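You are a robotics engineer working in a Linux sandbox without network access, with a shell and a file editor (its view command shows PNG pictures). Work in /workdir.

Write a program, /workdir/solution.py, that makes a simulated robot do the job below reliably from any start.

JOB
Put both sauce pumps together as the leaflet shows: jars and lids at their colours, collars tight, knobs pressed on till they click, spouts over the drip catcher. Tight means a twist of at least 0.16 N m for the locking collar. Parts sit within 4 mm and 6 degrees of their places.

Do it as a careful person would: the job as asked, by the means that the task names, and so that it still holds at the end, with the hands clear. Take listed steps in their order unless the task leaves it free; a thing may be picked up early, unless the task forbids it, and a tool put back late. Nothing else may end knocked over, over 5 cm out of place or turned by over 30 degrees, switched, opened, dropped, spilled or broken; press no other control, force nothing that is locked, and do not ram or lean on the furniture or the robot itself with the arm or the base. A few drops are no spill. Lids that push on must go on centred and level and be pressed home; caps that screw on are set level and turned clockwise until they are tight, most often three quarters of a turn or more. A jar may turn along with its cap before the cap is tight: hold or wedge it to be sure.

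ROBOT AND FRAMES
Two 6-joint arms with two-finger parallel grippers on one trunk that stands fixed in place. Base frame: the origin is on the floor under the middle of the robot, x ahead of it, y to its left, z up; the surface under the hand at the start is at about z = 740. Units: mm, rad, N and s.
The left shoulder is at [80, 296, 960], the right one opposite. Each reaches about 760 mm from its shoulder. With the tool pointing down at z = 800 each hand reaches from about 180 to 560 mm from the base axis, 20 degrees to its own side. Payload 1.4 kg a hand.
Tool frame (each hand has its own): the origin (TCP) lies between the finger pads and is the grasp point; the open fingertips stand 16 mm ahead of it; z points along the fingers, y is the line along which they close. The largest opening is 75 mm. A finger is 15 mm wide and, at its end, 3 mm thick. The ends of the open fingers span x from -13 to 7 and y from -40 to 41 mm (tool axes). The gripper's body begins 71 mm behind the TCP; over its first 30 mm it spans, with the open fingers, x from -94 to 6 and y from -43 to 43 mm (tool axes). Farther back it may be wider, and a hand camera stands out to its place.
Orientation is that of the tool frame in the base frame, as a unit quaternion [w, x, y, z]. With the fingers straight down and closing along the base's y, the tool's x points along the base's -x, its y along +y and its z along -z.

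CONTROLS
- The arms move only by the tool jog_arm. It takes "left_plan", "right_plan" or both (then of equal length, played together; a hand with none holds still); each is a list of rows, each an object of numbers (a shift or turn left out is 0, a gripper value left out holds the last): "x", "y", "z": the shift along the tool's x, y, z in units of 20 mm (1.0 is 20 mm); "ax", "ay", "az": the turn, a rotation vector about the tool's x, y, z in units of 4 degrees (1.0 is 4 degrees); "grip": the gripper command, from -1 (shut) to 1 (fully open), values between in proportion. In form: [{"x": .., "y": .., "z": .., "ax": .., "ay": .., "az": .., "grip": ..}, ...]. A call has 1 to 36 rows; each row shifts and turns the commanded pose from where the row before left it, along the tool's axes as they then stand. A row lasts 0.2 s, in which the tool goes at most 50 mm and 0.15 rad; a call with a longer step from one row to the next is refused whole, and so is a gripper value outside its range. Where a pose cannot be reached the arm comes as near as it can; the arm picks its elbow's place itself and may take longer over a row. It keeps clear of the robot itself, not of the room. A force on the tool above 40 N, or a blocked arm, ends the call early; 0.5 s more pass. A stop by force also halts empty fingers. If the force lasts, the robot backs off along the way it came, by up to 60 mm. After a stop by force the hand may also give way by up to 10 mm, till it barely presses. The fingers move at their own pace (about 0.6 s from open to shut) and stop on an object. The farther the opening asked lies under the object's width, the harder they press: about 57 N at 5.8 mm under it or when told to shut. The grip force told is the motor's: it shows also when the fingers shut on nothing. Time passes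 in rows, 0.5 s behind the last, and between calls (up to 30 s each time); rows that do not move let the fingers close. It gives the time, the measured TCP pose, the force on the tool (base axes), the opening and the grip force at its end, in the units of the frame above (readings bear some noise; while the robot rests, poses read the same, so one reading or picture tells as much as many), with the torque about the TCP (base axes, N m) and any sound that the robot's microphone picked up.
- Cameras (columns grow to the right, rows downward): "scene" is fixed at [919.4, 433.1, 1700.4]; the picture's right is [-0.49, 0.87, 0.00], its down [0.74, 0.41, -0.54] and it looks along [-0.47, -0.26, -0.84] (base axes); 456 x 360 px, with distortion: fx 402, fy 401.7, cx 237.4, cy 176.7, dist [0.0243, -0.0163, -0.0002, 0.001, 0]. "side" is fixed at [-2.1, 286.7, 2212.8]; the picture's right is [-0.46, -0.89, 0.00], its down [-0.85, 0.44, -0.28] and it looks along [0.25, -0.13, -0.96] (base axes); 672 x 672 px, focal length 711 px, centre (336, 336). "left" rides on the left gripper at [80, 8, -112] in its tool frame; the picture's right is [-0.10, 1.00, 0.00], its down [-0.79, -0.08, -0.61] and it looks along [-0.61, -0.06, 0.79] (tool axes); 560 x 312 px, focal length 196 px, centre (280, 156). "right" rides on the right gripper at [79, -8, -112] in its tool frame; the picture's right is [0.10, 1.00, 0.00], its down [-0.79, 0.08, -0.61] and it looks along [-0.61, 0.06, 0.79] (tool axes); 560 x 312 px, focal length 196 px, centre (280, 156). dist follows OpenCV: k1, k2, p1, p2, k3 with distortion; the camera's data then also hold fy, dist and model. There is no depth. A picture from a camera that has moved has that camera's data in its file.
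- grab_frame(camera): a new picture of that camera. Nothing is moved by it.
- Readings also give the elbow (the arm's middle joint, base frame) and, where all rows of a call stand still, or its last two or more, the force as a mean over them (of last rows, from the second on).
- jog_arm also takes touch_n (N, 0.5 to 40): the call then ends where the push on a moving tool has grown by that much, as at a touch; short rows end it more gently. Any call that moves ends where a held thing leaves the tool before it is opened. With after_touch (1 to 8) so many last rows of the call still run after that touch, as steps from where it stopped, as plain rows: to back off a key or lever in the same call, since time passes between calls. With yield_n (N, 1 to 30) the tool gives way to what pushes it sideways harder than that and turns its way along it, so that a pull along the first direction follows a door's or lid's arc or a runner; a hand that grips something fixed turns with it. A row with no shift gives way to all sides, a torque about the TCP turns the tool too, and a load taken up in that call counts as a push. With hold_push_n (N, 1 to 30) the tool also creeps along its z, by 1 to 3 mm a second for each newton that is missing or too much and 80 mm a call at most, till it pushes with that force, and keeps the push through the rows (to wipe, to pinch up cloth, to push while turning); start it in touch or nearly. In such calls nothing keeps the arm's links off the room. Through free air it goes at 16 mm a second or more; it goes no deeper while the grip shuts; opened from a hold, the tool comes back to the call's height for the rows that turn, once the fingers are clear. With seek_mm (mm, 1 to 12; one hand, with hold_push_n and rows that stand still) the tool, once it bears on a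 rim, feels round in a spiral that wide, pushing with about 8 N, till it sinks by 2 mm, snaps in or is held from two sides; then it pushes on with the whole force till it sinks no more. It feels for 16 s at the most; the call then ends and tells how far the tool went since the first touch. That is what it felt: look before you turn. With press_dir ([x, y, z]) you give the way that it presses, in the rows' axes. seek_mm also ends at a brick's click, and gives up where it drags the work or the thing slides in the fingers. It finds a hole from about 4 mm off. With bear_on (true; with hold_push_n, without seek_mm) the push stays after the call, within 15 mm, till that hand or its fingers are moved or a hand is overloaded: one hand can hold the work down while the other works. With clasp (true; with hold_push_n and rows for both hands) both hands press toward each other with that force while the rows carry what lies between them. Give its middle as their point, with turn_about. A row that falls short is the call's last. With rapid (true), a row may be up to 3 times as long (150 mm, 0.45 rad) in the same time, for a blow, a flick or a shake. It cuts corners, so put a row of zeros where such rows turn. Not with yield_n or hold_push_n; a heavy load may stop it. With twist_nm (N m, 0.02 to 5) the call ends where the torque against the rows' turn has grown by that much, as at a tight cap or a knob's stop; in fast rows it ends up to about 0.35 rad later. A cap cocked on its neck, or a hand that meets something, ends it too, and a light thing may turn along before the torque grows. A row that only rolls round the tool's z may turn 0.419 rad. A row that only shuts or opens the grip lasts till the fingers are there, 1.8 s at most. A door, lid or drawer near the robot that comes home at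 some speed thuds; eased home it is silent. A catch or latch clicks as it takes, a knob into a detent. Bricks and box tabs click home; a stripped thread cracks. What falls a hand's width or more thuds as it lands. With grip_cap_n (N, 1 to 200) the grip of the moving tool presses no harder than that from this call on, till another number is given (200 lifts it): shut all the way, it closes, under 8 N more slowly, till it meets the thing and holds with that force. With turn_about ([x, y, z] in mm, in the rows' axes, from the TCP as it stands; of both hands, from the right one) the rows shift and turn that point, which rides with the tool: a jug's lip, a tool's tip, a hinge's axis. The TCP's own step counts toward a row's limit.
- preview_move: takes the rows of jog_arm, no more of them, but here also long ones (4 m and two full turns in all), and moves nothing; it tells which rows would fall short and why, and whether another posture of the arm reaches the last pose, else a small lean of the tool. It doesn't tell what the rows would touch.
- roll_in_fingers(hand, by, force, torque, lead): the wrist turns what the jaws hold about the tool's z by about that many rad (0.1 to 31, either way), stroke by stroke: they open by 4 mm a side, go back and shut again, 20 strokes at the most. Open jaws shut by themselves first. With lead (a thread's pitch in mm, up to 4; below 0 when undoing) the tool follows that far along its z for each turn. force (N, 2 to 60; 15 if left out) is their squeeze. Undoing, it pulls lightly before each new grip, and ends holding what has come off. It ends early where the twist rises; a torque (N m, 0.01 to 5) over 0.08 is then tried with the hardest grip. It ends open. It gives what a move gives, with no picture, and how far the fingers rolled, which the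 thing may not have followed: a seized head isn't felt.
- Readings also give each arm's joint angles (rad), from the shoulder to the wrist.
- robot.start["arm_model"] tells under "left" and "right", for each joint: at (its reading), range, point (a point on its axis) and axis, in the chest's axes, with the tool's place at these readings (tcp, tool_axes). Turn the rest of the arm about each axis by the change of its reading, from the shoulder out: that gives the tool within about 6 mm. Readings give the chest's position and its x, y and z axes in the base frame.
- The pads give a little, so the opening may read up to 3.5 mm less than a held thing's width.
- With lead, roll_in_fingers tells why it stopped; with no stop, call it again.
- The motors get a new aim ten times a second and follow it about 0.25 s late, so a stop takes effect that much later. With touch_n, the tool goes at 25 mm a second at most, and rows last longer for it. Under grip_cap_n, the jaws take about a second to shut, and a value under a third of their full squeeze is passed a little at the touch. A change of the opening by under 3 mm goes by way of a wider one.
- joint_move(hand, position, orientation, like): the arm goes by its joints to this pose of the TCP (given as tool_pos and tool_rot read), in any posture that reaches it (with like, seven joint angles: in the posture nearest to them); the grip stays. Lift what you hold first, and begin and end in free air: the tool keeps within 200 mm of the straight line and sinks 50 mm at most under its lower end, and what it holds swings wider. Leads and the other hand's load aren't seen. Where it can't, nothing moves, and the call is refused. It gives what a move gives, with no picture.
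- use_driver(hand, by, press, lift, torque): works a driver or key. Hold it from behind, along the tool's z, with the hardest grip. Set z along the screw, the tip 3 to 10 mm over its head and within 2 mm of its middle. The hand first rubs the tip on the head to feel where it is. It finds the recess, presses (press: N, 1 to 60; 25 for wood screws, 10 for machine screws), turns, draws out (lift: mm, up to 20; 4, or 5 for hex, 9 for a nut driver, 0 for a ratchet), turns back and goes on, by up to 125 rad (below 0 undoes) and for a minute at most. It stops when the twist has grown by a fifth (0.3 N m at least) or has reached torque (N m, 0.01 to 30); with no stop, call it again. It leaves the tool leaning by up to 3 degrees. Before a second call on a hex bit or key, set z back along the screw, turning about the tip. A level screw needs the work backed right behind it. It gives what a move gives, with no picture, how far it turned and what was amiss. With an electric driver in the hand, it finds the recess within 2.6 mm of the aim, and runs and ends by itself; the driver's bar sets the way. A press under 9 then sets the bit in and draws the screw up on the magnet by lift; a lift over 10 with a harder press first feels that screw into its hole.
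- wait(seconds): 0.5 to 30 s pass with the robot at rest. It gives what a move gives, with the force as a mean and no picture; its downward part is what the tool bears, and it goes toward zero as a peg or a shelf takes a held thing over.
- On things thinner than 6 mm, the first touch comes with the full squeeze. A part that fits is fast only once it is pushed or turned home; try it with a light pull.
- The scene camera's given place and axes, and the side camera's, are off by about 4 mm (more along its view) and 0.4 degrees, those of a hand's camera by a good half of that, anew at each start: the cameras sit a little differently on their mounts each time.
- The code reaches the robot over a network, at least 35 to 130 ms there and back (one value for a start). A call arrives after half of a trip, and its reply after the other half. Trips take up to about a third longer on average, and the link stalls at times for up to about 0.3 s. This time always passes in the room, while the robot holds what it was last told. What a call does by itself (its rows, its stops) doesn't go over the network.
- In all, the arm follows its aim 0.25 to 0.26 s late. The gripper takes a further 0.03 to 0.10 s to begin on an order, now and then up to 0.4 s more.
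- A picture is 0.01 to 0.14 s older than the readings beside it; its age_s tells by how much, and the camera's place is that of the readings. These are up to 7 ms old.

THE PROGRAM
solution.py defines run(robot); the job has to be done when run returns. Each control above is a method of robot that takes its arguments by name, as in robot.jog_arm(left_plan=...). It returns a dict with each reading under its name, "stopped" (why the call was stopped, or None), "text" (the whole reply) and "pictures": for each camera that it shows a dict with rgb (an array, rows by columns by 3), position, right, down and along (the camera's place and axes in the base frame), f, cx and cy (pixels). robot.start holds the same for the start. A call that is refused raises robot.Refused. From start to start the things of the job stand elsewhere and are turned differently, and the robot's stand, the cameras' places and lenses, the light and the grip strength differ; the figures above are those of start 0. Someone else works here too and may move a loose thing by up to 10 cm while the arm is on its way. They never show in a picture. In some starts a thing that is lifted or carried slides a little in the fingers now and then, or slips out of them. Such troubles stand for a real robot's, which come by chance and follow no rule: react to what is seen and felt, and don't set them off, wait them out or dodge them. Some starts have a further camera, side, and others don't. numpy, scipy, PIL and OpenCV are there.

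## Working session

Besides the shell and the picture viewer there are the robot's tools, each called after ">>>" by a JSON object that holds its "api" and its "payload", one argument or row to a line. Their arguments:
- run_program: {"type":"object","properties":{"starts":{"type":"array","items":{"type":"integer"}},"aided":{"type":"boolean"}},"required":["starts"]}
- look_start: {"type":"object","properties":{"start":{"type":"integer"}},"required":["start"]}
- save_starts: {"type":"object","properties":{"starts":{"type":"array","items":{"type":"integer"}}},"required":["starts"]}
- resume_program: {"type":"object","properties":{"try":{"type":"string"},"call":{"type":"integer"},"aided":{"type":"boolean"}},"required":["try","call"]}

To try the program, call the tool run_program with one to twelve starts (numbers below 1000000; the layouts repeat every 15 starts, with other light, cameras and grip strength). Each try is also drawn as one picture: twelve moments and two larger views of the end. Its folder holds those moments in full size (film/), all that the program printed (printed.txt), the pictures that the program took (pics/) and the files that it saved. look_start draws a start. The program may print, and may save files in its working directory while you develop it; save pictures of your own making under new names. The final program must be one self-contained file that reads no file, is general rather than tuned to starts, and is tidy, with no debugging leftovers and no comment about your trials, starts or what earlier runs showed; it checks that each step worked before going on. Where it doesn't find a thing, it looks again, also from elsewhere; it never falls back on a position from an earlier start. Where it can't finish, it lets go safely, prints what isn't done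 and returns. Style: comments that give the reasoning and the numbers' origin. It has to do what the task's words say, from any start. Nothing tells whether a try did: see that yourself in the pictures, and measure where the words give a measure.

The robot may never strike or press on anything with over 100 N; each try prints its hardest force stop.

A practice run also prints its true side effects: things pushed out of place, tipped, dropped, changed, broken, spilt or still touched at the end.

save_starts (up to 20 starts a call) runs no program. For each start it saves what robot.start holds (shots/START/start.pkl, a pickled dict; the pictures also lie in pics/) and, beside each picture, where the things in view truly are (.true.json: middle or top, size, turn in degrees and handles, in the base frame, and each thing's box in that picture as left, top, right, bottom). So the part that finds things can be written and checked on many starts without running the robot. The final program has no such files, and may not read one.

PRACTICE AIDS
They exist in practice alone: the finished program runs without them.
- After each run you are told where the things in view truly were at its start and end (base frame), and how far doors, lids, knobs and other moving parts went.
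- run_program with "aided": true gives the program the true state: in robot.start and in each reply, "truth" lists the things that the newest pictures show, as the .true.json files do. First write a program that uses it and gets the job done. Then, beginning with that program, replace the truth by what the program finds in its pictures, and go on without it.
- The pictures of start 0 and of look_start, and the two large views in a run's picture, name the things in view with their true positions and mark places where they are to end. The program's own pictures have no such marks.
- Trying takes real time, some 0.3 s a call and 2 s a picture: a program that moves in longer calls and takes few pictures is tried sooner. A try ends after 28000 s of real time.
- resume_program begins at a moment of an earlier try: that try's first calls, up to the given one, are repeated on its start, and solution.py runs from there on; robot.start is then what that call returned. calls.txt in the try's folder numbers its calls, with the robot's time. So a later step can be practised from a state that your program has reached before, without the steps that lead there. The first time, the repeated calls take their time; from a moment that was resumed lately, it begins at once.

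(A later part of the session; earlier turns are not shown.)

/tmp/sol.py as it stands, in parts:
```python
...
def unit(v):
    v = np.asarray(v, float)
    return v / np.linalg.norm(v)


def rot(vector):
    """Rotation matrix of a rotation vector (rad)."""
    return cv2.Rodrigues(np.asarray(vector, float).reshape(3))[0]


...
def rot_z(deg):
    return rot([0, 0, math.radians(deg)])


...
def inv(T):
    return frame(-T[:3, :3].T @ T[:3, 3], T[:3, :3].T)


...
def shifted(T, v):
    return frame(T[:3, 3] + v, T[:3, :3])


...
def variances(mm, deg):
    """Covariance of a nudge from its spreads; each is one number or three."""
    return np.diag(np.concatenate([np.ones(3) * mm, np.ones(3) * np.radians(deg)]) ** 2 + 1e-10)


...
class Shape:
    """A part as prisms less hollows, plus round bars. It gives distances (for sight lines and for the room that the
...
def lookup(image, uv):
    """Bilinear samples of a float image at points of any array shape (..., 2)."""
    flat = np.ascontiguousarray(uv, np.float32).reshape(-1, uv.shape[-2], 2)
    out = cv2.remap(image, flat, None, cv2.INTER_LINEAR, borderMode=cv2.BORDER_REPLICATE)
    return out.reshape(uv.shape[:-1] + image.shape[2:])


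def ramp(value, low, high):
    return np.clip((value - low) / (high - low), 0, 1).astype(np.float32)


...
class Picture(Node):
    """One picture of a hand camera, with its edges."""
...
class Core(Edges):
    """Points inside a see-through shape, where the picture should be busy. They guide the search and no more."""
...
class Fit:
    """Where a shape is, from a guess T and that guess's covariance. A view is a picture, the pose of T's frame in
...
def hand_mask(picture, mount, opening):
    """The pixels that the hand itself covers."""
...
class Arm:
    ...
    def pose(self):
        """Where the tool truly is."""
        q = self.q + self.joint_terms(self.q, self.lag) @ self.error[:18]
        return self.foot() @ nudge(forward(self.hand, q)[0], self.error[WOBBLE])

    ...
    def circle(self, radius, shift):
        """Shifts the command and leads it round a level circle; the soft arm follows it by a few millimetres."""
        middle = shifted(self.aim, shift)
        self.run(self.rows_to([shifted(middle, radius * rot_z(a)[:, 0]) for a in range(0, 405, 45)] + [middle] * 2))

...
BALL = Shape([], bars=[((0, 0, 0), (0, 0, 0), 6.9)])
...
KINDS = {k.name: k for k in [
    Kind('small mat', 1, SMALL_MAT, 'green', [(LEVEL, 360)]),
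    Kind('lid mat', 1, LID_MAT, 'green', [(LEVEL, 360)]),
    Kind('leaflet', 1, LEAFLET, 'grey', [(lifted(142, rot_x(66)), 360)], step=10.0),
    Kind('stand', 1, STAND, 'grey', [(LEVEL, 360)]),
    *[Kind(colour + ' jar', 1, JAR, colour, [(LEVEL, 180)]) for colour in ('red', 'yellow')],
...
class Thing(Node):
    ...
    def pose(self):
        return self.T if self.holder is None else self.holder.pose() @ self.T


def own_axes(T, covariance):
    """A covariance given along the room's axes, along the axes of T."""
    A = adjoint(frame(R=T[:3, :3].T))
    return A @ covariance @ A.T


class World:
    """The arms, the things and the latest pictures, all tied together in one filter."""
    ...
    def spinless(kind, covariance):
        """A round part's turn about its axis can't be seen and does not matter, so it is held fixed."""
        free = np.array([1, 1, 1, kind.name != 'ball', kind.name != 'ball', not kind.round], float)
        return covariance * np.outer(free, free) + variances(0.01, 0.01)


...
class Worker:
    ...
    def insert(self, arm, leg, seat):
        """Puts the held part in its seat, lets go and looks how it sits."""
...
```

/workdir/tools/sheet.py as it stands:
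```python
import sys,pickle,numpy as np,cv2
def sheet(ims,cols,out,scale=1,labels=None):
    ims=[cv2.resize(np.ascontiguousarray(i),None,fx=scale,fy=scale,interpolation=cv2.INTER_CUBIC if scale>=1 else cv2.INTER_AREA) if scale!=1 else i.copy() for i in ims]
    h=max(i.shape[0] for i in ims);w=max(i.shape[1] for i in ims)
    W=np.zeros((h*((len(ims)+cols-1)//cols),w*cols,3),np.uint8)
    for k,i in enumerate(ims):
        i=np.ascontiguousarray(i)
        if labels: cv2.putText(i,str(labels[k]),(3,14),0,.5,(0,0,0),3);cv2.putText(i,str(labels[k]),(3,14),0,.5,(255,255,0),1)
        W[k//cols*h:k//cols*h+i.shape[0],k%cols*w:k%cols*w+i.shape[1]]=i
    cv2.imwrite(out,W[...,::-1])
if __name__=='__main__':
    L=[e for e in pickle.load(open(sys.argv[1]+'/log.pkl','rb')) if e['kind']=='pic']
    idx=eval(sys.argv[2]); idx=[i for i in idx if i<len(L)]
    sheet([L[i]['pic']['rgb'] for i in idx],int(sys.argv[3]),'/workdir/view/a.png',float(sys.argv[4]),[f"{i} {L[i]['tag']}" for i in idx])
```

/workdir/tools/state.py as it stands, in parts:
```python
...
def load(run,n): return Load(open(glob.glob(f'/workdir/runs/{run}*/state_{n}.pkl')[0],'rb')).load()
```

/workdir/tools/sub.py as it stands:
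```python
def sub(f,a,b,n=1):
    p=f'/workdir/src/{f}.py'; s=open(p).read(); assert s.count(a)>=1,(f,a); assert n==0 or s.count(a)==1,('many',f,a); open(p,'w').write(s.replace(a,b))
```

```bash
cd /workdir; cat tools/looks.py; cat tools/l.sh; cat tools/state.py; W=170 tools/l.sh 024_start0 40 70 '~|hardest'; python3 tools/looks.py 024_start0 "[58,275,308]" 2 2
```

```text
"""looks.py run "[calls]" cols scale [x0,y0,x1,y1] [raw]"""
import sys,glob,pickle,cv2,numpy as np
sys.path.insert(0,'/workdir/tools')
from sheet import sheet
run=glob.glob(f'/workdir/runs/{sys.argv[1]}*')[0]; s=float(sys.argv[4]); box=eval(sys.argv[5]) if len(sys.argv)>5 else (0,0,560,312); ims=[]; lab=[]
for n in eval(sys.argv[2]):
    try: D=pickle.load(open(f'{run}/looks/{n}.pkl','rb'))
    except FileNotFoundError: continue
    if 'rgb' not in D:
        G=[int(l.split()[0]) for l in open(f'{run}/calls.txt') if 'grab' in l]; D['rgb']=cv2.imread(sorted(glob.glob(f'{run}/pics/*.png'))[4+G.index(n)])[...,::-1]
    im=D['rgb'][box[1]:box[3],box[0]:box[2]]; im=(255*(im/255.)**.75).astype(np.uint8)
    im=cv2.resize(np.ascontiguousarray(im),None,fx=s,fy=s,interpolation=cv2.INTER_CUBIC)
    try:
        if len(sys.argv)<7:
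          for uv,fo in pickle.load(open(f'{run}/looks/{n}.pkl','rb'))['uv']:
            for (u,v),w in zip(uv.astype(float),fo): cv2.circle(im,(int((u-box[0]+.5)*s*4-2),int((v-box[1]+.5)*s*4-2)),2 if s<3 else 3,(0,0,255) if w>.3 else (255,0,255),-1,cv2.LINE_AA,2)
    except FileNotFoundError: pass
    ims.append(im); lab.append(n)
sheet(ims,int(sys.argv[3]),'/workdir/view/a.png',1,lab)
#!/bin/bash
# l.sh run from to [pattern to drop]
awk -v a=$2 -v b=$3 '$1>=a && $1<=b' /workdir/runs/$1*/log.txt | grep -vE "${4:-~}" | sed 's/  */ /g; s/small mat/smat/; s/lid mat/lmat/' | cut -c1-${W:-170}
"""from state import *; job=load('011',294)  -- offline access to a checkpoint"""
import os,sys,glob,subprocess
os.environ['OMP_NUM_THREADS']='1'
_src=''.join(open(f'/workdir/src/{f}.py').read() for f in open('/workdir/src/ORDER').read().split())+open('/workdir/src/dev.py').read().replace("open('log.txt', 'w', buffering=1)","sys.stdout")
exec(compile(_src,'sol','exec'),globals())
open('/tmp/sol.py','w').write(_src)
class _R: start={}; Refused=Exception
PX=Proxy(_R)
def load(run,n): return Load(open(glob.glob(f'/workdir/runs/{run}*/state_{n}.pkl')[0],'rb')).load()
 40 86 fit smat:0.70/248/s1.8 spring:0.53/98/s0.3
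 40 86 change [-0.1 -0.1 0.1][0. 0. 0.2]
 41 88 at [-0.9 0.8 -0.1]
 42 88 fit smat:0.57/242/s1.4 spring:0.56/95/s0.9
 42 88 seen [-1.6 0.7 -0.2]
 44 91 settled [-0.6 0. 0.1]
 45 92 width 19.00 20.20 57.50
 47 93 fit smat:0.59/250/s1.3 spring:0.58/61/s0.8
 47 93 in hand [ 0.9 -0.1 -0.4][ 0.1 -0.2 -0.3]
 49 98 fit smat:0.60/247/s1.4 spring:0.48/61/s0.5
 51 100 down [-1.1 1. 0.9]
 54 103 fit smat:0.58/282/s1.0 spring:0.51/97/s0.2
 54 103 MARK 0 cpu 42
 54 103 LEG ball [326.6 99.4 746.9] right False False 0.20 13.80
 58 115 fit smat:0.65/80/s2.6 ball:0.38/32/s0.6!
 58 115 TROUBLE the ball was lost from sight
 58 115 MARK 0 cpu 44
```

View /workdir/view/a.png

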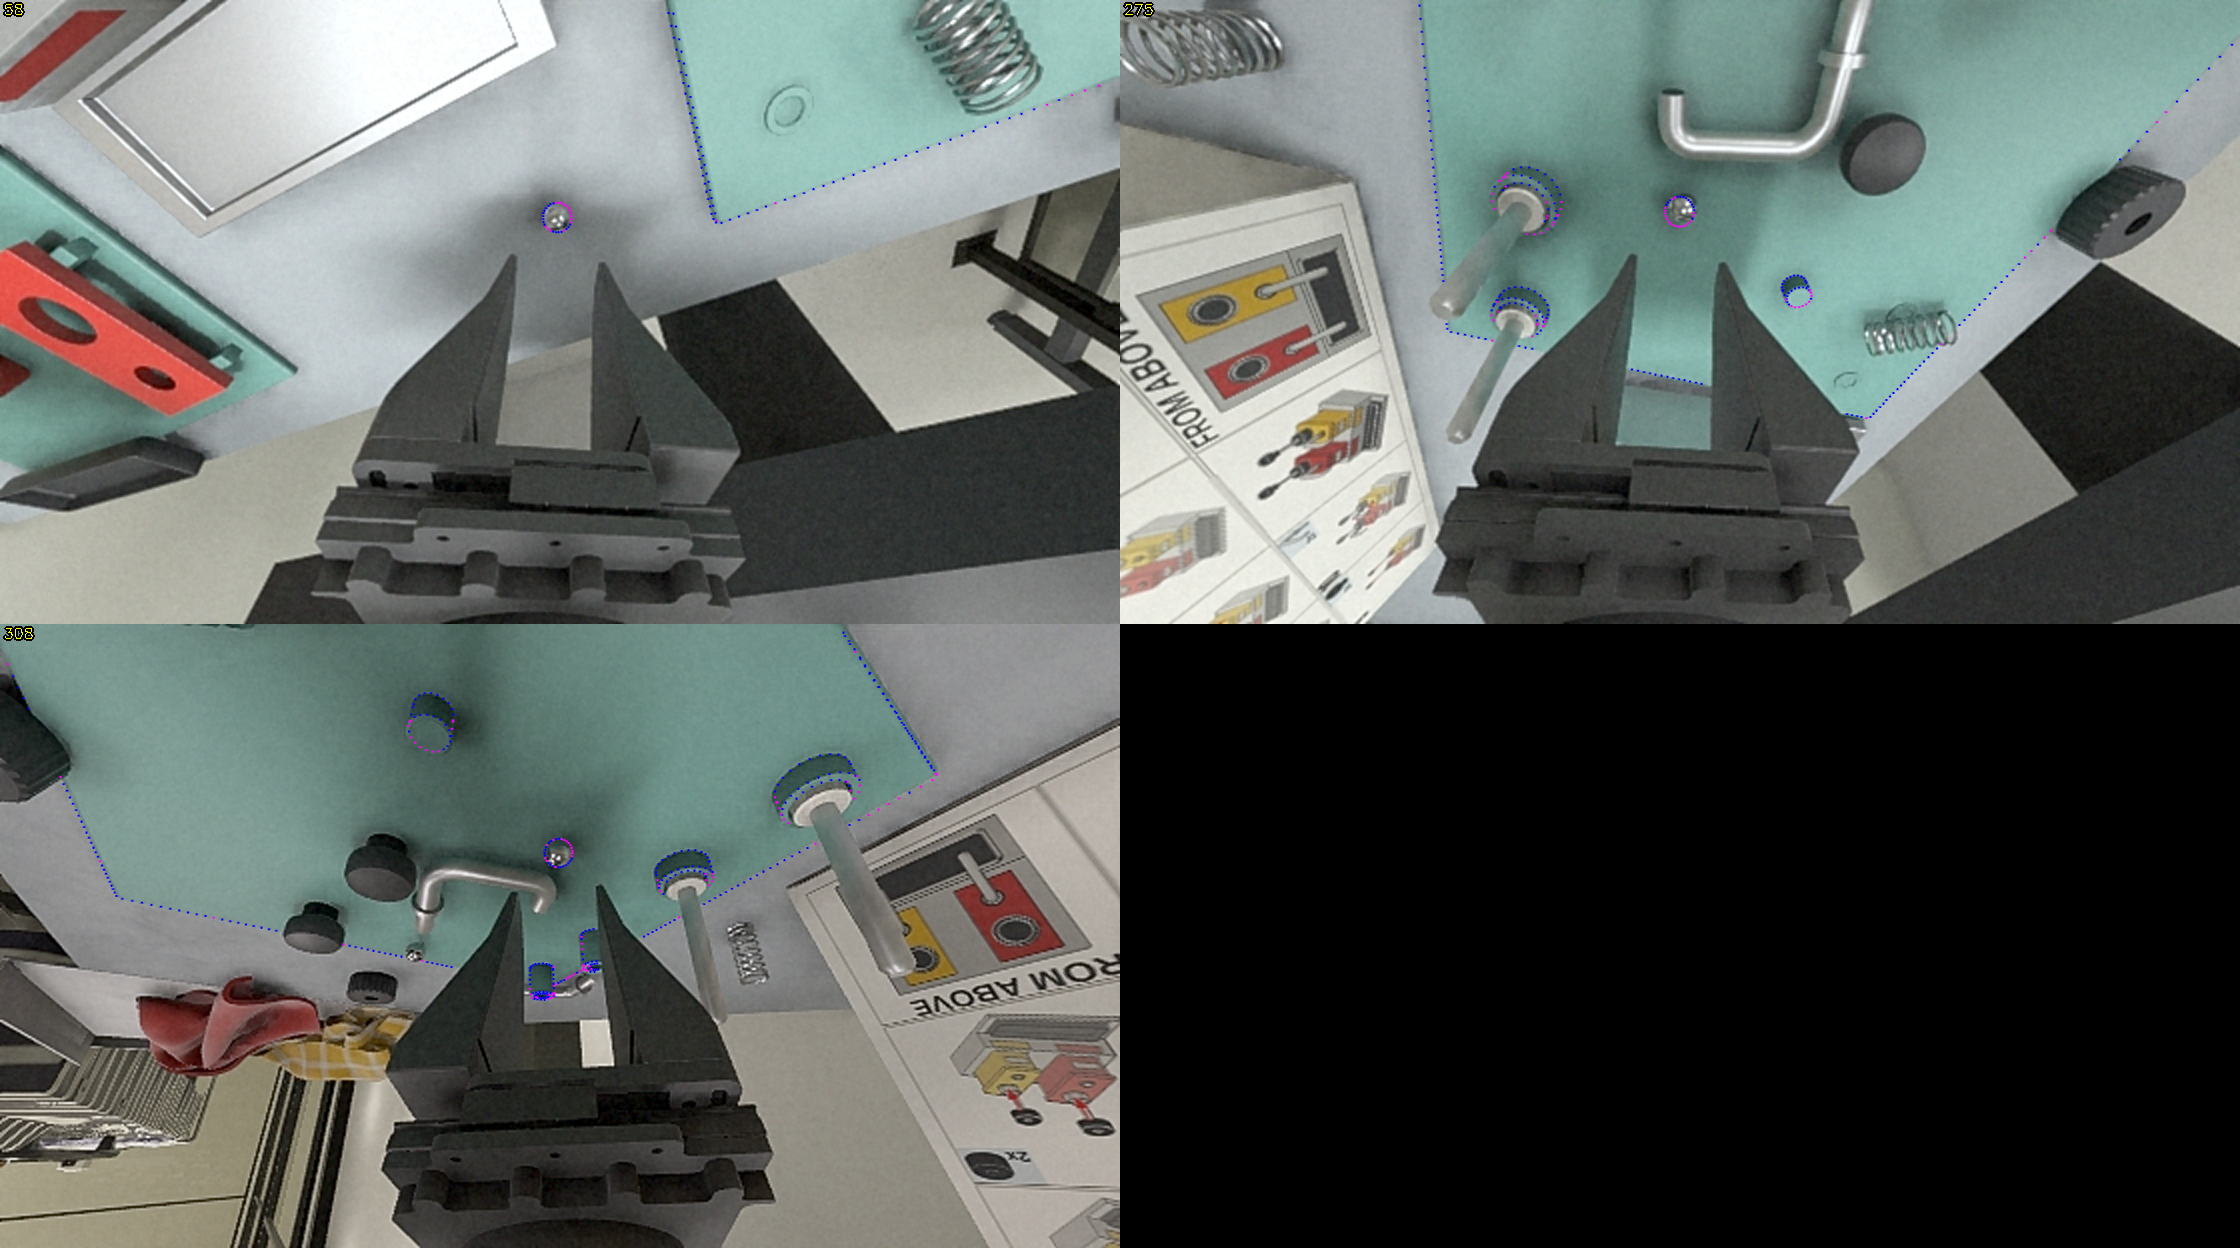

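```bash
cd /workdir; cat > tools/balls.py <<'EOF'
import sys,glob,pickle,cv2,numpy as np
sys.path.insert(0,'/workdir/tools')
from sheet import sheet
ims=[];lab=[]
for run in sorted(glob.glob('/workdir/runs/02[1-9]*')+glob.glob('/workdir/runs/01[4-9]*')):
    for f in sorted(glob.glob(run+'/looks/*.pkl'),key=lambda f:int(f.split('/')[-1][:-4])):
        D=pickle.load(open(f,'rb'))
        if 'things' not in D or 'rgb' not in D: continue
        for name,T,held,fitted in D['things']:
            if name=='ball' and fitted:
                p=T[:3,3]; u,v=p[:2]/p[2]*196+[279.5,155.5]
                M=np.float32([[5,0,90-5*u],[0,5,90-5*v]])
                im=cv2.warpAffine(D['rgb'],M,(180,180),flags=cv2.INTER_CUBIC); im=(255*(im/255.)**.75).astype(np.uint8)
                r=6.9*196/p[2]*5
                for a in range(0,360,45): cv2.circle(im,(int(90+r*np.cos(np.radians(a))),int(90+r*np.sin(np.radians(a)))),1,(255,0,0),-1)
                ims.append(im); lab.append(run[-10:].replace('_start','s')+':'+f.split('/')[-1][:-4])
print(len(ims)); sheet(ims[-60:],10,'/workdir/view/a.png',1,lab[-60:])
EOF
python3 tools/balls.py
```

```text
77
```

View /workdir/view/a.png

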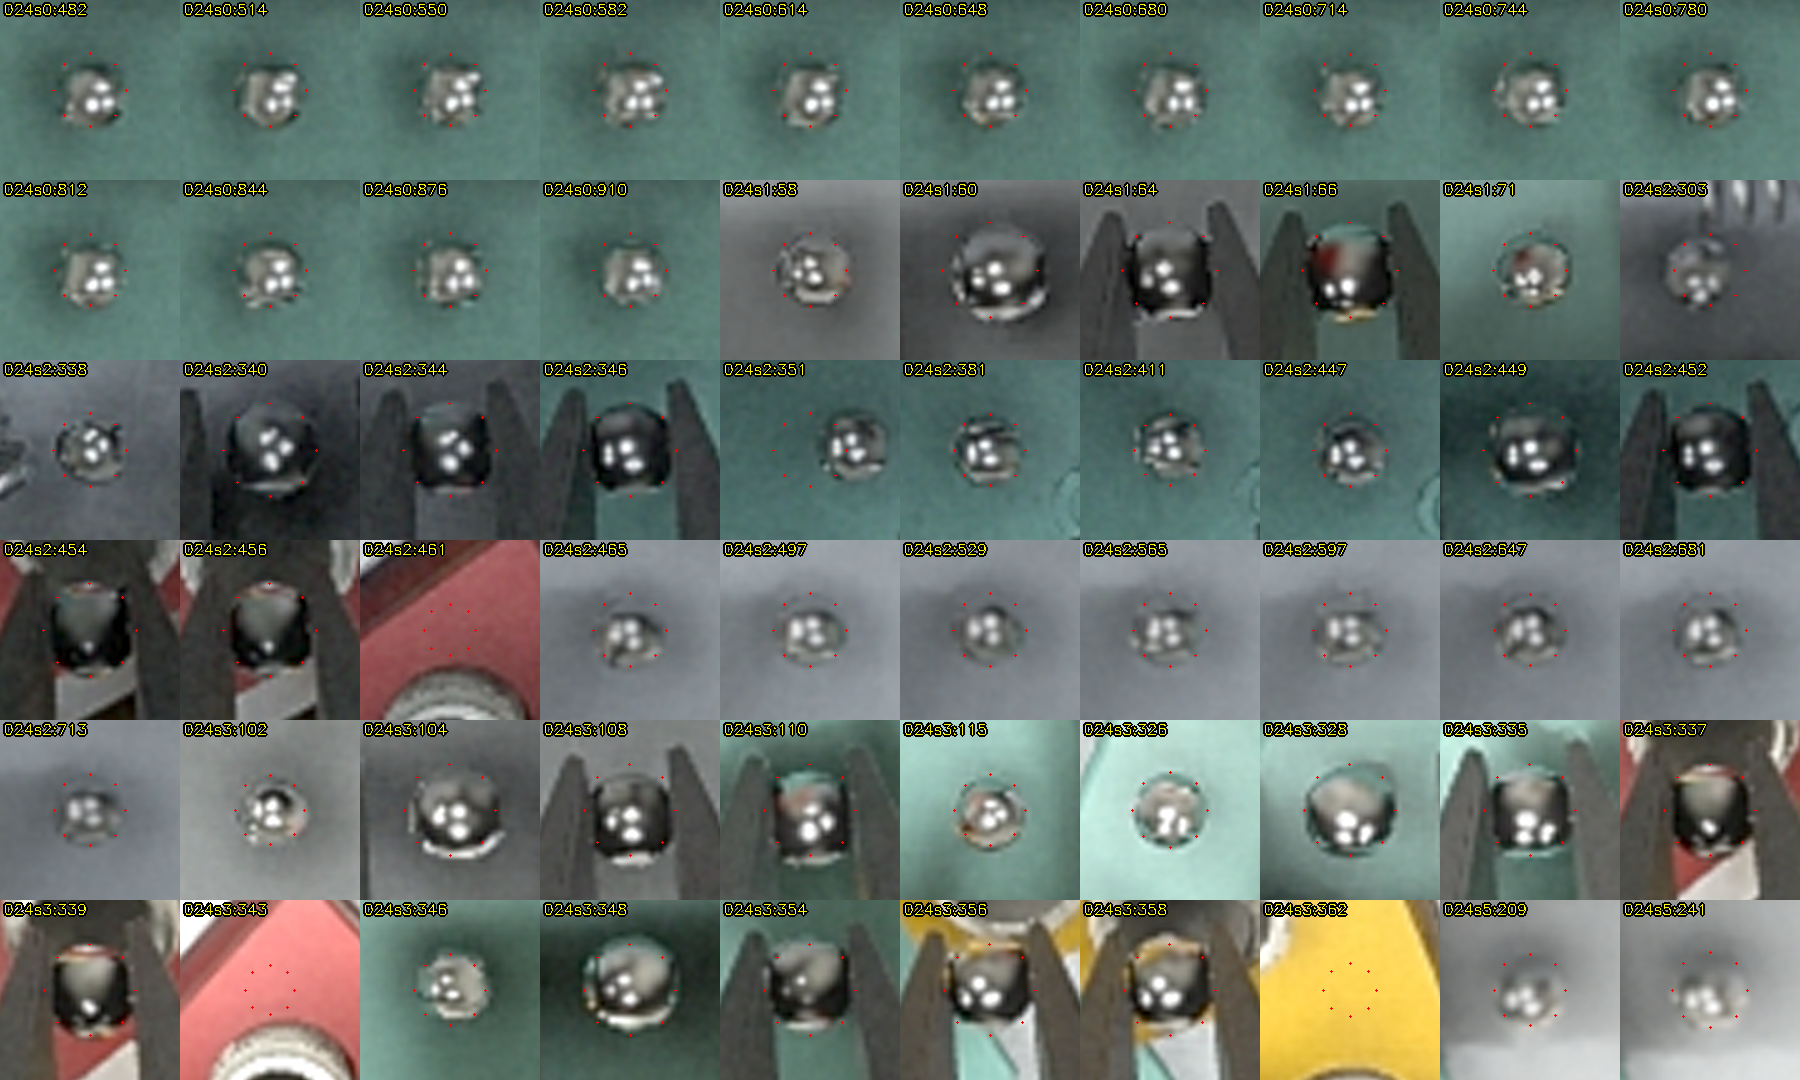

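```bash
cd /workdir; for s in 1 7; do echo == $s; n=$(grep -n "left the" runs/024_start$s/log.txt | head -1 | awk '{print $2}'); grep -E "LEG|TROUBLE|left the|slip" runs/024_start$s/log.txt | head -14 | cut -c1-200; done; cat view/truth.txt | awk '/== start/{s=$3} /jar|catcher|body|stand/{if($0!~/lid/) printf "%s %s\n", s, $0}' | sed 's/  */ /g; s/sauce //; s/pump //; s/\[[0-9.]*, [0-9.]*, [0-9.]*\.0\]//' | awk '{k=$1; $1=""; a[k]=a[k] ";" $0} END{for(i=0;i<15;i++) print i, a[i]}' | sed 's/, [0-9]*\] \(-\?[0-9]*\) \([0-9]*\) \[[0-9, ]*\]/]\1,\2/g'
```

```text
== 1
  36   54 LEG spring [360.9 148.8 761.9] left False False 0.00 20.20
  55  106 LEG ball [366.6 111.4 746.9] left False False 0.20 13.80
  82  146 LEG catcher [381.5 503.8 747.6] left True False 1.20 2.00
  93  162 TROUBLE the left arm was stopped: out of reach
  95  168 TROUBLE the left arm was stopped: out of reach
 102  178 LEG catcher [449.5 442.1 748.1] left True False 0.70 2.00
 121  202 LEG red jar [494.5 527.2 748.6] left True False 0.30 53.40
 141  230 LEG yellow jar [492.1 677.  740.1] left True False 1.00 53.40
 154  247    << jog_arm {'stopped': 'stopped in row 8 (left hand): the held thing left the tool; the commanded pose is now the measured one', 'stopped in row 8 (left hand)': 'the held thing left the t
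 154  247 TROUBLE the left arm was stopped: stopped in row 8 (left hand): the held thing left the tool; the commanded pose is now the measured one
 154  247 TROUBLE the yellow jar was dropped
 183  288 TROUBLE no yellow jar is to be seen
 212  334 TROUBLE no yellow jar is to be seen
 243  386 TROUBLE no yellow jar is to be seen
== 7
  49   97 LEG catcher [247.6 413.8 748.5] left True False 1.10 2.00
  70  126 LEG red jar [377.4 381.4 747.6] left True False 0.00 53.40
 108  181 LEG yellow jar [418.  549.9 738.6] left True False 0.00 53.40
 117  193    << jog_arm {'stopped': 'stopped in row 9 (left hand): the held thing left the tool; the commanded pose is now the measured one', 'stopped in row 9 (left hand)': 'the held thing left the t
 117  193 TROUBLE the left arm was stopped: stopped in row 9 (left hand): the held thing left the tool; the commanded pose is now the measured one
 117  193 TROUBLE the yellow jar was dropped
 146  231 TROUBLE no yellow jar is to be seen
 175  276 TROUBLE no yellow jar is to be seen
 206  325 TROUBLE no yellow jar is to be seen
 233  372 TROUBLE no yellow jar is to be seen
 260  415 TROUBLE no yellow jar is to be seen
 293  464 TROUBLE no yellow jar is to be seen
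 322  510 TROUBLE no yellow jar is to be seen
 351  557 TROUBLE no yellow jar is to be seen
0 ; drip catcher [278, 525]87,12; body [542, 435]87,0; body [596, 551]-44,8; stand [486, 165]-90,0; red jar [419, 478]-86,0; yellow jar [413, 569]-86,0
1 ; drip catcher [377, 505]-90,0; body [620, 633]38,6; body [671, 499]-4,15; stand [558, 174]-89,0; red jar [489, 528]-19,0; yellow jar [485, 676]142,0
2 ; drip catcher [277, 505]-90,0; body [490, 655]-79,0; body [609, 470]-20,0; stand [432, 181]-87,0; red jar [365, 505]-162,0; yellow jar [334, 685]-6,0
3 ; drip catcher [336, 548]91,0; body [611, 434]124,8; body [676, 631]41,0; stand [488, 107]-97,0; red jar [427, 420]-90,0; yellow jar [485, 603]-107,0
4 ; drip catcher [377, 405]-90,0; body [634, 367]-172,0; body [704, 566]158,0; stand [521, 51]-175,0; red jar [477, 333]104,0; yellow jar [521, 507]123,9
5 ; drip catcher [368, 414]-93,0; body [651, 392]-95,8; body [658, 495]-46,8; stand [501, 75]-94,0; red jar [466, 374]-93,0; yellow jar [509, 520]-22,7
6 ; drip catcher [261, 534]-95,0; body [486, 604]-23,0; body [497, 485]167,0; stand [402, 169]-90,0; red jar [358, 491]-95,0; yellow jar [365, 583]-95,0
7 ; drip catcher [256, 412]-103,0; body [506, 412]-170,0; body [596, 355]-152,0; stand [437, 67]-93,0; red jar [384, 382]-93,0; yellow jar [423, 547]95,0
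8 ; drip catcher [262, 465]-82,0; body [560, 553]-114,5; body [633, 441]70,0; stand [387, 100]-89,0; red jar [366, 443]-82,0; yellow jar [344, 593]43,6
9 ; drip catcher [313, 415]97,0; body [562, 472]167,0; body [701, 387]-169,0; stand [383, 66]-87,0; red jar [405, 383]-175,0; yellow jar [382, 586]10,5
10 ; drip catcher [298, 396]-94,0; body [539, 370]-90,0; body [662, 373]-134,0; stand [497, 76]-90,0; red jar [400, 371]94,0; yellow jar [534, 554]-103,0
11 ; drip catcher [333, 556]-91,0; body [545, 517]-91,0; body [578, 619]-25,0; stand [505, 223]-93,0; red jar [433, 519]-91,0; yellow jar [445, 656]-1,9
12 ; drip catcher [373, 466]-92,0; body [615, 445]172,0; body [761, 433]165,0; stand [544, 114]-101,0; red jar [503, 407]10,0; yellow jar [498, 532]-49,0
13 ; drip catcher [183, 488]87,12; body [484, 437]152,0; body [606, 552]152,0; stand [296, 118]-18,0; red jar [327, 420]-90,0; yellow jar [288, 636]-71,0
14 ; drip catcher [258, 501]-92,0; body [496, 558]-178,0; body [504, 448]-101,0; stand [459, 123]-84,0; red jar [388, 441]-1,0; yellow jar [360, 555]-92,0
```

```bash
cd /workdir; W=200 tools/l.sh 024_start1 141 156 '~|hardest'; W=200 tools/l.sh 024_start7 108 118 '~|hardest';  grep -n -E "^ *(153|154|155) " runs/024_start1/calls.txt | cut -c1-200; python3 - <<'EOF'
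import json,numpy as np,sys
sys.path.insert(0,'/workdir/tools')
from state import *
for run,n in (('024_start1',154),('024_start7',117)):
    job=load(run,n); arm=job.world.arms['left']; print(run, arm.pose()[:3,3], arm.pose()[:3,2], arm.width)
EOF
ls runs/024_start1; ls runs/024_start1/film | head -20
```

```text
 141 230 fit lmat:0.63/204/s0.5 stand:0.66/459/s1.0 red jar:0.52/323/s1.1
 141 230 SITS 0.52 322.50 [-0.1 1.4 -0.9][0.6 0.1 0.2] set()
 141 230 MARK 2 cpu 50
 141 230 LEG yellow jar [492.1 677. 740.1] left True False 1.00 53.40
 144 234 fit lmat:0.73/45/s1.2 yellow jar:0.56/324/s2.3
 144 234 change [ 0.2 1.4 -0.4][0. 0. 0.2]
 145 236 at [ 0.5 -1.9 1.9]
 146 236 fit lmat:0.69/44/s1.2 yellow jar:0.57/270/s1.6
 146 236 seen [-0.3 -1.3 2. ]
 150 241 settled [ 0.5 -0.1 1. ]
 151 243 width 53.30 53.40 55.40
 153 244 fit lmat:0.72/45/s0.4 yellow jar:0.66/224/s1.6
 153 244 in hand [-1.9 0.3 -1.1][0.6 0.7 0.4]
 154 247 << jog_arm {'stopped': 'stopped in row 8 (left hand): the held thing left the tool; the commanded pose is now the measured one', 'stopped in row 8 (left hand)': 'the held thing left the tool;
 154 247 TROUBLE the left arm was stopped: stopped in row 8 (left hand): the held thing left the tool; the commanded pose is now the measured one
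 154 247 MARK 2 cpu 51
 154 247 TROUBLE the yellow jar was dropped
 154 247 MARK 2 cpu 51
 108 181 fit lmat:0.69/172/s0.5 stand:0.65/460/s0.6 red jar:0.48/357/s0.9
 108 181 SITS 0.48 357.01 [ 0.8 0.5 -0.2][ 0.9 0.3 -0.2] set()
 108 181 MARK 2 cpu 43
 108 181 LEG yellow jar [418. 549.9 738.6] left True False 0.00 53.40
 111 185 fit lmat:0.43/158/s1.8 yellow jar:0.51/385/s2.2
 111 185 change [ 1.4 -1.8 -0.2][-0.1 -0. -1.8]
 112 187 at [ 1. -0.2 1.9]
 113 187 fit lmat:0.50/104/s1.0 yellow jar:0.44/323/s2.7
 113 187 seen [0.3 0.4 0.8]
 113 187 settled [0.3 0.4 0.8]
 114 189 width 53.80 53.40 54.90
 116 190 fit lmat:0.44/97/s1.5 yellow jar:0.54/256/s2.3
 116 190 in hand [-0.1 -0.1 3.9][ 0.9 -0.1 -0.8]
 117 193 << jog_arm {'stopped': 'stopped in row 9 (left hand): the held thing left the tool; the commanded pose is now the measured one', 'stopped in row 9 (left hand)': 'the held thing left the tool;
 117 193 TROUBLE the left arm was stopped: stopped in row 9 (left hand): the held thing left the tool; the commanded pose is now the measured one
 117 193 MARK 2 cpu 44
 117 193 TROUBLE the yellow jar was dropped
 117 193 MARK 2 cpu 44
153:153 244.4 s grab_frame
154:154 247.0 s jog_arm
155:155 247.2 s grab_frame
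024_start1 [522.9 526.8 958. ] [ 0.3  0.3 -0.9] 0.0
024_start7 [458.6 403.6 945.8] [ 0. -0. -1.] 0.0
calls.txt
film
film.png
lags.txt
log.txt
looks
pics
printed.txt
solution.py
state_121.pkl
state_141.pkl
state_154.pkl
state_183.pkl
state_212.pkl
state_243.pkl
state_270.pkl
state_297.pkl
state_330.pkl
state_359.pkl
state_36.pkl
state_388.pkl
state_421.pkl
state_450.pkl
state_479.pkl
state_510.pkl
state_539.pkl
state_55.pkl
state_570.pkl
state_597.pkl
state_630.pkl
state_659.pkl
state_71.pkl
state_82.pkl
state_93.pkl
state_95.pkl
00_0s.png
01_39s.png
02_91s.png
03_133s.png
04_192s.png
05_239s.png
06_342s.png
07_431s.png
08_605s.png
09_833s.png
10_926s.png
11_1059s.png
```

```bash
cd /workdir; for s in 0 1 2 3 5 7; do echo == $s; grep -E "<<" runs/024_start$s/log.txt | grep -v "hardest" | sed 's/  */ /g' | cut -c1-260 | head -7; done; grep -c . runs/024_start3/log.txt; W=150 tools/l.sh 024_start3 335 345 '~|hardest'; grep hardest runs/024_start2/log.txt | head -2 | cut -c1-400
```

```text
== 0
 412 643 << jog_arm {'heard': 'thud'}
== 1
 93 162 << jog_arm {'left hand out of reach, approached as far as the arm can': 'row 7 (row 7: joint 4 at its end (1 is at the shoulder); short by 7.0 mm and 0.0 rad)'}
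 95 168 << jog_arm {'left hand out of reach, approached as far as the arm can': 'row 16 (row 16: joint 4 at its end (1 is at the shoulder); short by 3.0 mm and 0.07 rad)'}
 154 247 << jog_arm {'stopped': 'stopped in row 8 (left hand): the held thing left the tool; the commanded pose is now the measured one', 'stopped in row 8 (left hand)': 'the held thing left the tool; the commanded pose is now the measured one'}
== 2
 131 208 << jog_arm {'stopped': 'stopped in row 10 (left hand): the force on the tool passed its limit at 40 N (the readings are from after the stop); the commanded pose is now the measured one', 'stopped in row 10 (left hand)': 'the force on the tool passed i
== 3
 341 514 << jog_arm {'heard': 'thud'}
 551 863 << jog_arm {'stopped': 'stopped in row 12 (left hand): the torque grew by the amount asked; the commanded pose is now the measured one', 'stopped in row 12 (left hand)': 'the torque grew by the amount asked; the commanded pose is now the measured one'
 557 872 << jog_arm {'stopped': 'stopped in row 3 (left hand): the torque grew by the amount asked; the commanded pose is now the measured one', 'stopped in row 3 (left hand)': 'the torque grew by the amount asked; the commanded pose is now the measured one'}
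 562 877 << jog_arm {'stopped': 'stopped in row 3 (left hand): the torque grew by the amount asked; the commanded pose is now the measured one', 'stopped in row 3 (left hand)': 'the torque grew by the amount asked; the commanded pose is now the measured one'}
 568 884 << jog_arm {'stopped': 'stopped in row 3 (left hand): the torque grew by the amount asked; the commanded pose is now the measured one', 'stopped in row 3 (left hand)': 'the torque grew by the amount asked; the commanded pose is now the measured one'}
 573 889 << jog_arm {'stopped': 'stopped in row 3 (left hand): the torque grew by the amount asked; the commanded pose is now the measured one', 'stopped in row 3 (left hand)': 'the torque grew by the amount asked; the commanded pose is now the measured one'}
 578 895 << jog_arm {'stopped': 'stopped in row 3 (left hand): the torque grew by the amount asked; the commanded pose is now the measured one', 'stopped in row 3 (left hand)': 'the torque grew by the amount asked; the commanded pose is now the measured one'}
== 5
 262 367 << jog_arm {'right hand out of reach, approached as far as the arm can': 'row 4 (row 4: joint 4 at its end (1 is at the shoulder); short by 11.0 mm and 0.035 rad)'}
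 285 393 << jog_arm {'right hand out of reach, approached as far as the arm can': 'row 4 (row 4: joint 4 at its end (1 is at the shoulder); short by 12.0 mm and 0.035 rad)'}
 308 420 << jog_arm {'right hand out of reach, approached as far as the arm can': 'row 4 (row 4: joint 4 at its end (1 is at the shoulder); short by 12.0 mm and 0.035 rad)'}
 331 447 << jog_arm {'right hand out of reach, approached as far as the arm can': 'row 4 (row 4: joint 4 at its end (1 is at the shoulder); short by 19.0 mm and 0.052 rad)'}
 354 473 << jog_arm {'right hand out of reach, approached as far as the arm can': 'row 4 (row 4: joint 4 at its end (1 is at the shoulder); short by 11.0 mm and 0.052 rad)'}
== 7
 117 193 << jog_arm {'stopped': 'stopped in row 9 (left hand): the held thing left the tool; the commanded pose is now the measured one', 'stopped in row 9 (left hand)': 'the held thing left the tool; the commanded pose is now the measured one'}
 391 618 << jog_arm {'stopped': 'stopped in row 9 (left hand): the arm was blocked; the commanded pose is now the measured one', 'stopped in row 9 (left hand)': 'the arm was blocked; the commanded pose is now the measured one'}
 398 628 << jog_arm {'stopped': 'stopped in row 9 (left hand): the arm was blocked; the commanded pose is now the measured one', 'stopped in row 9 (left hand)': 'the arm was blocked; the commanded pose is now the measured one'}
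 585 908 << jog_arm {'stopped': 'stopped in row 3 (left hand): the arm was blocked; the commanded pose is now the measured one', 'stopped in row 3 (left hand)': 'the arm was blocked; the commanded pose is now the measured one'}
 594 918 << jog_arm {'stopped': 'stopped in row 8 (left hand): the force on the tool passed its limit at 40 N (the readings are from after the stop); the commanded pose is now the measured one', 'stopped in row 8 (left hand)': 'the force on the tool passed its
2528
 335 506 fit smat:0.61/280/s2.6 ball:0.50/15/s0.4!
 335 506 in hand [ 0.9 0. -0.5][-0.1 0.4 0.3]
 337 509 fit lmat:0.58/206/s1.7 stand:0.58/352/s1.4 body:0.76/93/s1.2 red jar:0.46/10/s0.4! red lid:0.60/218/s2.1 ball:0.55/14/s0.2!
 339 510 fit lmat:0.61/207/s0.7 stand:0.59/335/s1.8 body:0.74/81/s0.4 red jar:0.46/13/s0.3! red lid:0.69/214/s1.1 ball:0.52/15/s0.1!
 339 510 over [0.2 1. 6.6]
 340 512 sank -4 [0.4 0.2 1.6] [0.2 0.3 1.5]
 341 514 << jog_arm {'heard': 'thud'}
 343 515 fit lmat:0.56/213/s0.7 stand:0.57/408/s0.8 body:0.81/127/s0.6 red jar:0.44/9/s0.5! red lid:0.57/236/s1.3 ball:0.00/0!
 343 515 SITS 0.00 0.00 [ 0. 0. -100.5][ 0. -0. 0.] {'thud'}
 343 515 MARK 8 cpu 71
 343 515 LEG ball [300.3 400.1 755. ] left True False 0.40 13.80
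 135  212    << jog_arm {'hardest press of base, trunk or arm so far': '35 N'}
 137  214    << jog_arm {'hardest press of base, trunk or arm so far': '35 N'}
```

```bash
cd /workdir; cat tools/sub.py; cd tools; python3 - <<'EOF'
from sub import sub
# ---- ball glint
sub('view','''def cues(picture, shape, T, others, most):''','''class Glint(Gleam):
    """The same on a polished ball, where the lamps make one bright spot. It tells of all directions alike."""

    def __init__(self, picture, radius, T, others):
        eye = inv(T)[:3, 3]
        first = unit(np.cross(eye, [0.31, 0.83, 0.07]))
        along = np.array([rot(unit(eye) * a) @ first for a in np.arange(16) * math.pi / 16])
        spot = radius * unit(unit(eye) + (picture.T @ T)[2, :3])
        Core.__init__(self, picture, np.tile(spot, (16, 1)), along, T, others)
        self.width = radius * picture.f / np.linalg.norm(eye)
        self.slack = 0.1 * self.width

    def match(self, reach, territory=None):
        grid = np.mgrid[-1:1:21j, -1:1:21j].reshape(2, -1).T
        grid = grid[np.linalg.norm(grid, axis=1) <= 1] * (0.5 * self.width + reach)
        light = lookup(np.float32(self.picture.rgb[..., 1]), self.uv[:1, None] + grid)[0] + 8
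        rise = light / np.percentile(light, 40)
        weight = np.maximum(rise - (1 + rise.max()) / 2, 1e-6)
        return self.normal @ (weight @ grid) / weight.sum(), np.full(len(self.p), ramp(rise.max(), 1.15, 1.5))


def cues(picture, shape, T, others, most):''')
sub('view','''    if shape.core:
        found.append(Core(picture, *shape.core, T, others))
''','''    if shape.core:
        found.append(Core(picture, *shape.core, T, others))
    if shape.ball:
        found.append(Glint(picture, shape.ball, T, others))
''')
sub('shape','''core=None, tube=None):
        self.core, self.tube = core, tube  # further cues for a fit, see Core and Gleam''','''core=None, tube=None, ball=None):
        self.core, self.tube, self.ball = core, tube, ball  # further cues for a fit, see Core, Gleam and Glint''')
sub('hand','slack, core, tube = 0.0, None, None','slack, core, tube, ball = 0.0, None, None, None')
sub('parts','BALL = Shape([], bars=[((0, 0, 0), (0, 0, 0), 6.9)])','BALL = Shape([], bars=[((0, 0, 0), (0, 0, 0), 6.9)], ball=6.9)')
EOF
cd ..; cat > tools/balls2.py <<'EOF'
import sys; sys.path.insert(0,'/workdir/tools')
from state import *
from sheet import sheet
ims=[];lab=[]
rng=np.random.default_rng(0); neg=[]
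for run in sorted(glob.glob('/workdir/runs/02[1-9]*')):
    for f in sorted(glob.glob(run+'/looks/*.pkl'),key=lambda f:int(f.split('/')[-1][:-4])):
        D=pickle.load(open(f,'rb'))
        if 'things' not in D or 'rgb' not in D: continue
        for name,T,held,fitted in D['things']:
            if name=='ball' and fitted and not held and (D['T']@T)[2,3]<760:
                C=D['T']; pic=Picture(dict(rgb=D['rgb'],f=196,cx=280,cy=156,position=C[:3,3],right=C[:3,0],down=C[:3,1],along=C[:3,2])); pic.covered=hand_mask(pic,D['mount'],D['width'])
                cov=World.spinless(KINDS['ball'],own_axes(C@T,variances([3,3,1],0)))
                fit=Fit([(pic,np.eye(4),[])],BALL,T,cov)
                for k in range(3):
                    n=Fit([(pic,np.eye(4),[])],BALL,inv(C)@shifted(C@T,rot_z(rng.uniform(0,360))[:,0]*25),cov)
                    if n.count>20: neg.append(n.score)
                p=fit.T[:3,3]; u,v=p[:2]/p[2]*196+[279.5,155.5]
                M=np.float32([[5,0,75-5*u],[0,5,75-5*v]])
                im=cv2.warpAffine(D['rgb'],M,(150,150),flags=cv2.INTER_CUBIC); im=(255*(im/255.)**.75).astype(np.uint8)
                r=6.9*196/p[2]*5
                for a in range(0,360,45): cv2.circle(im,(int(75+r*np.cos(np.radians(a))),int(75+r*np.sin(np.radians(a)))),1,(255,0,0),-1)
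                ims.append(im); lab.append('%.2f'%fit.score)
print(np.sort(neg)[::-1][:25].round(2).tolist(),len(neg)); sheet(ims[-48:],12,'/workdir/view/a.png',1,lab[-48:])
EOF
python3 tools/balls2.py
```

```text
def sub(f,a,b,n=1):
    p=f'/workdir/src/{f}.py'; s=open(p).read(); assert s.count(a)>=1,(f,a); assert n==0 or s.count(a)==1,('many',f,a); open(p,'w').write(s.replace(a,b))
[0.52, 0.45, 0.43, 0.43, 0.41, 0.4, 0.39, 0.37, 0.36, 0.36, 0.33, 0.32, 0.31, 0.27, 0.26, 0.24, 0.22, 0.18, 0.18, 0.17, 0.14, 0.13, 0.13, 0.13, 0.13] 154
```

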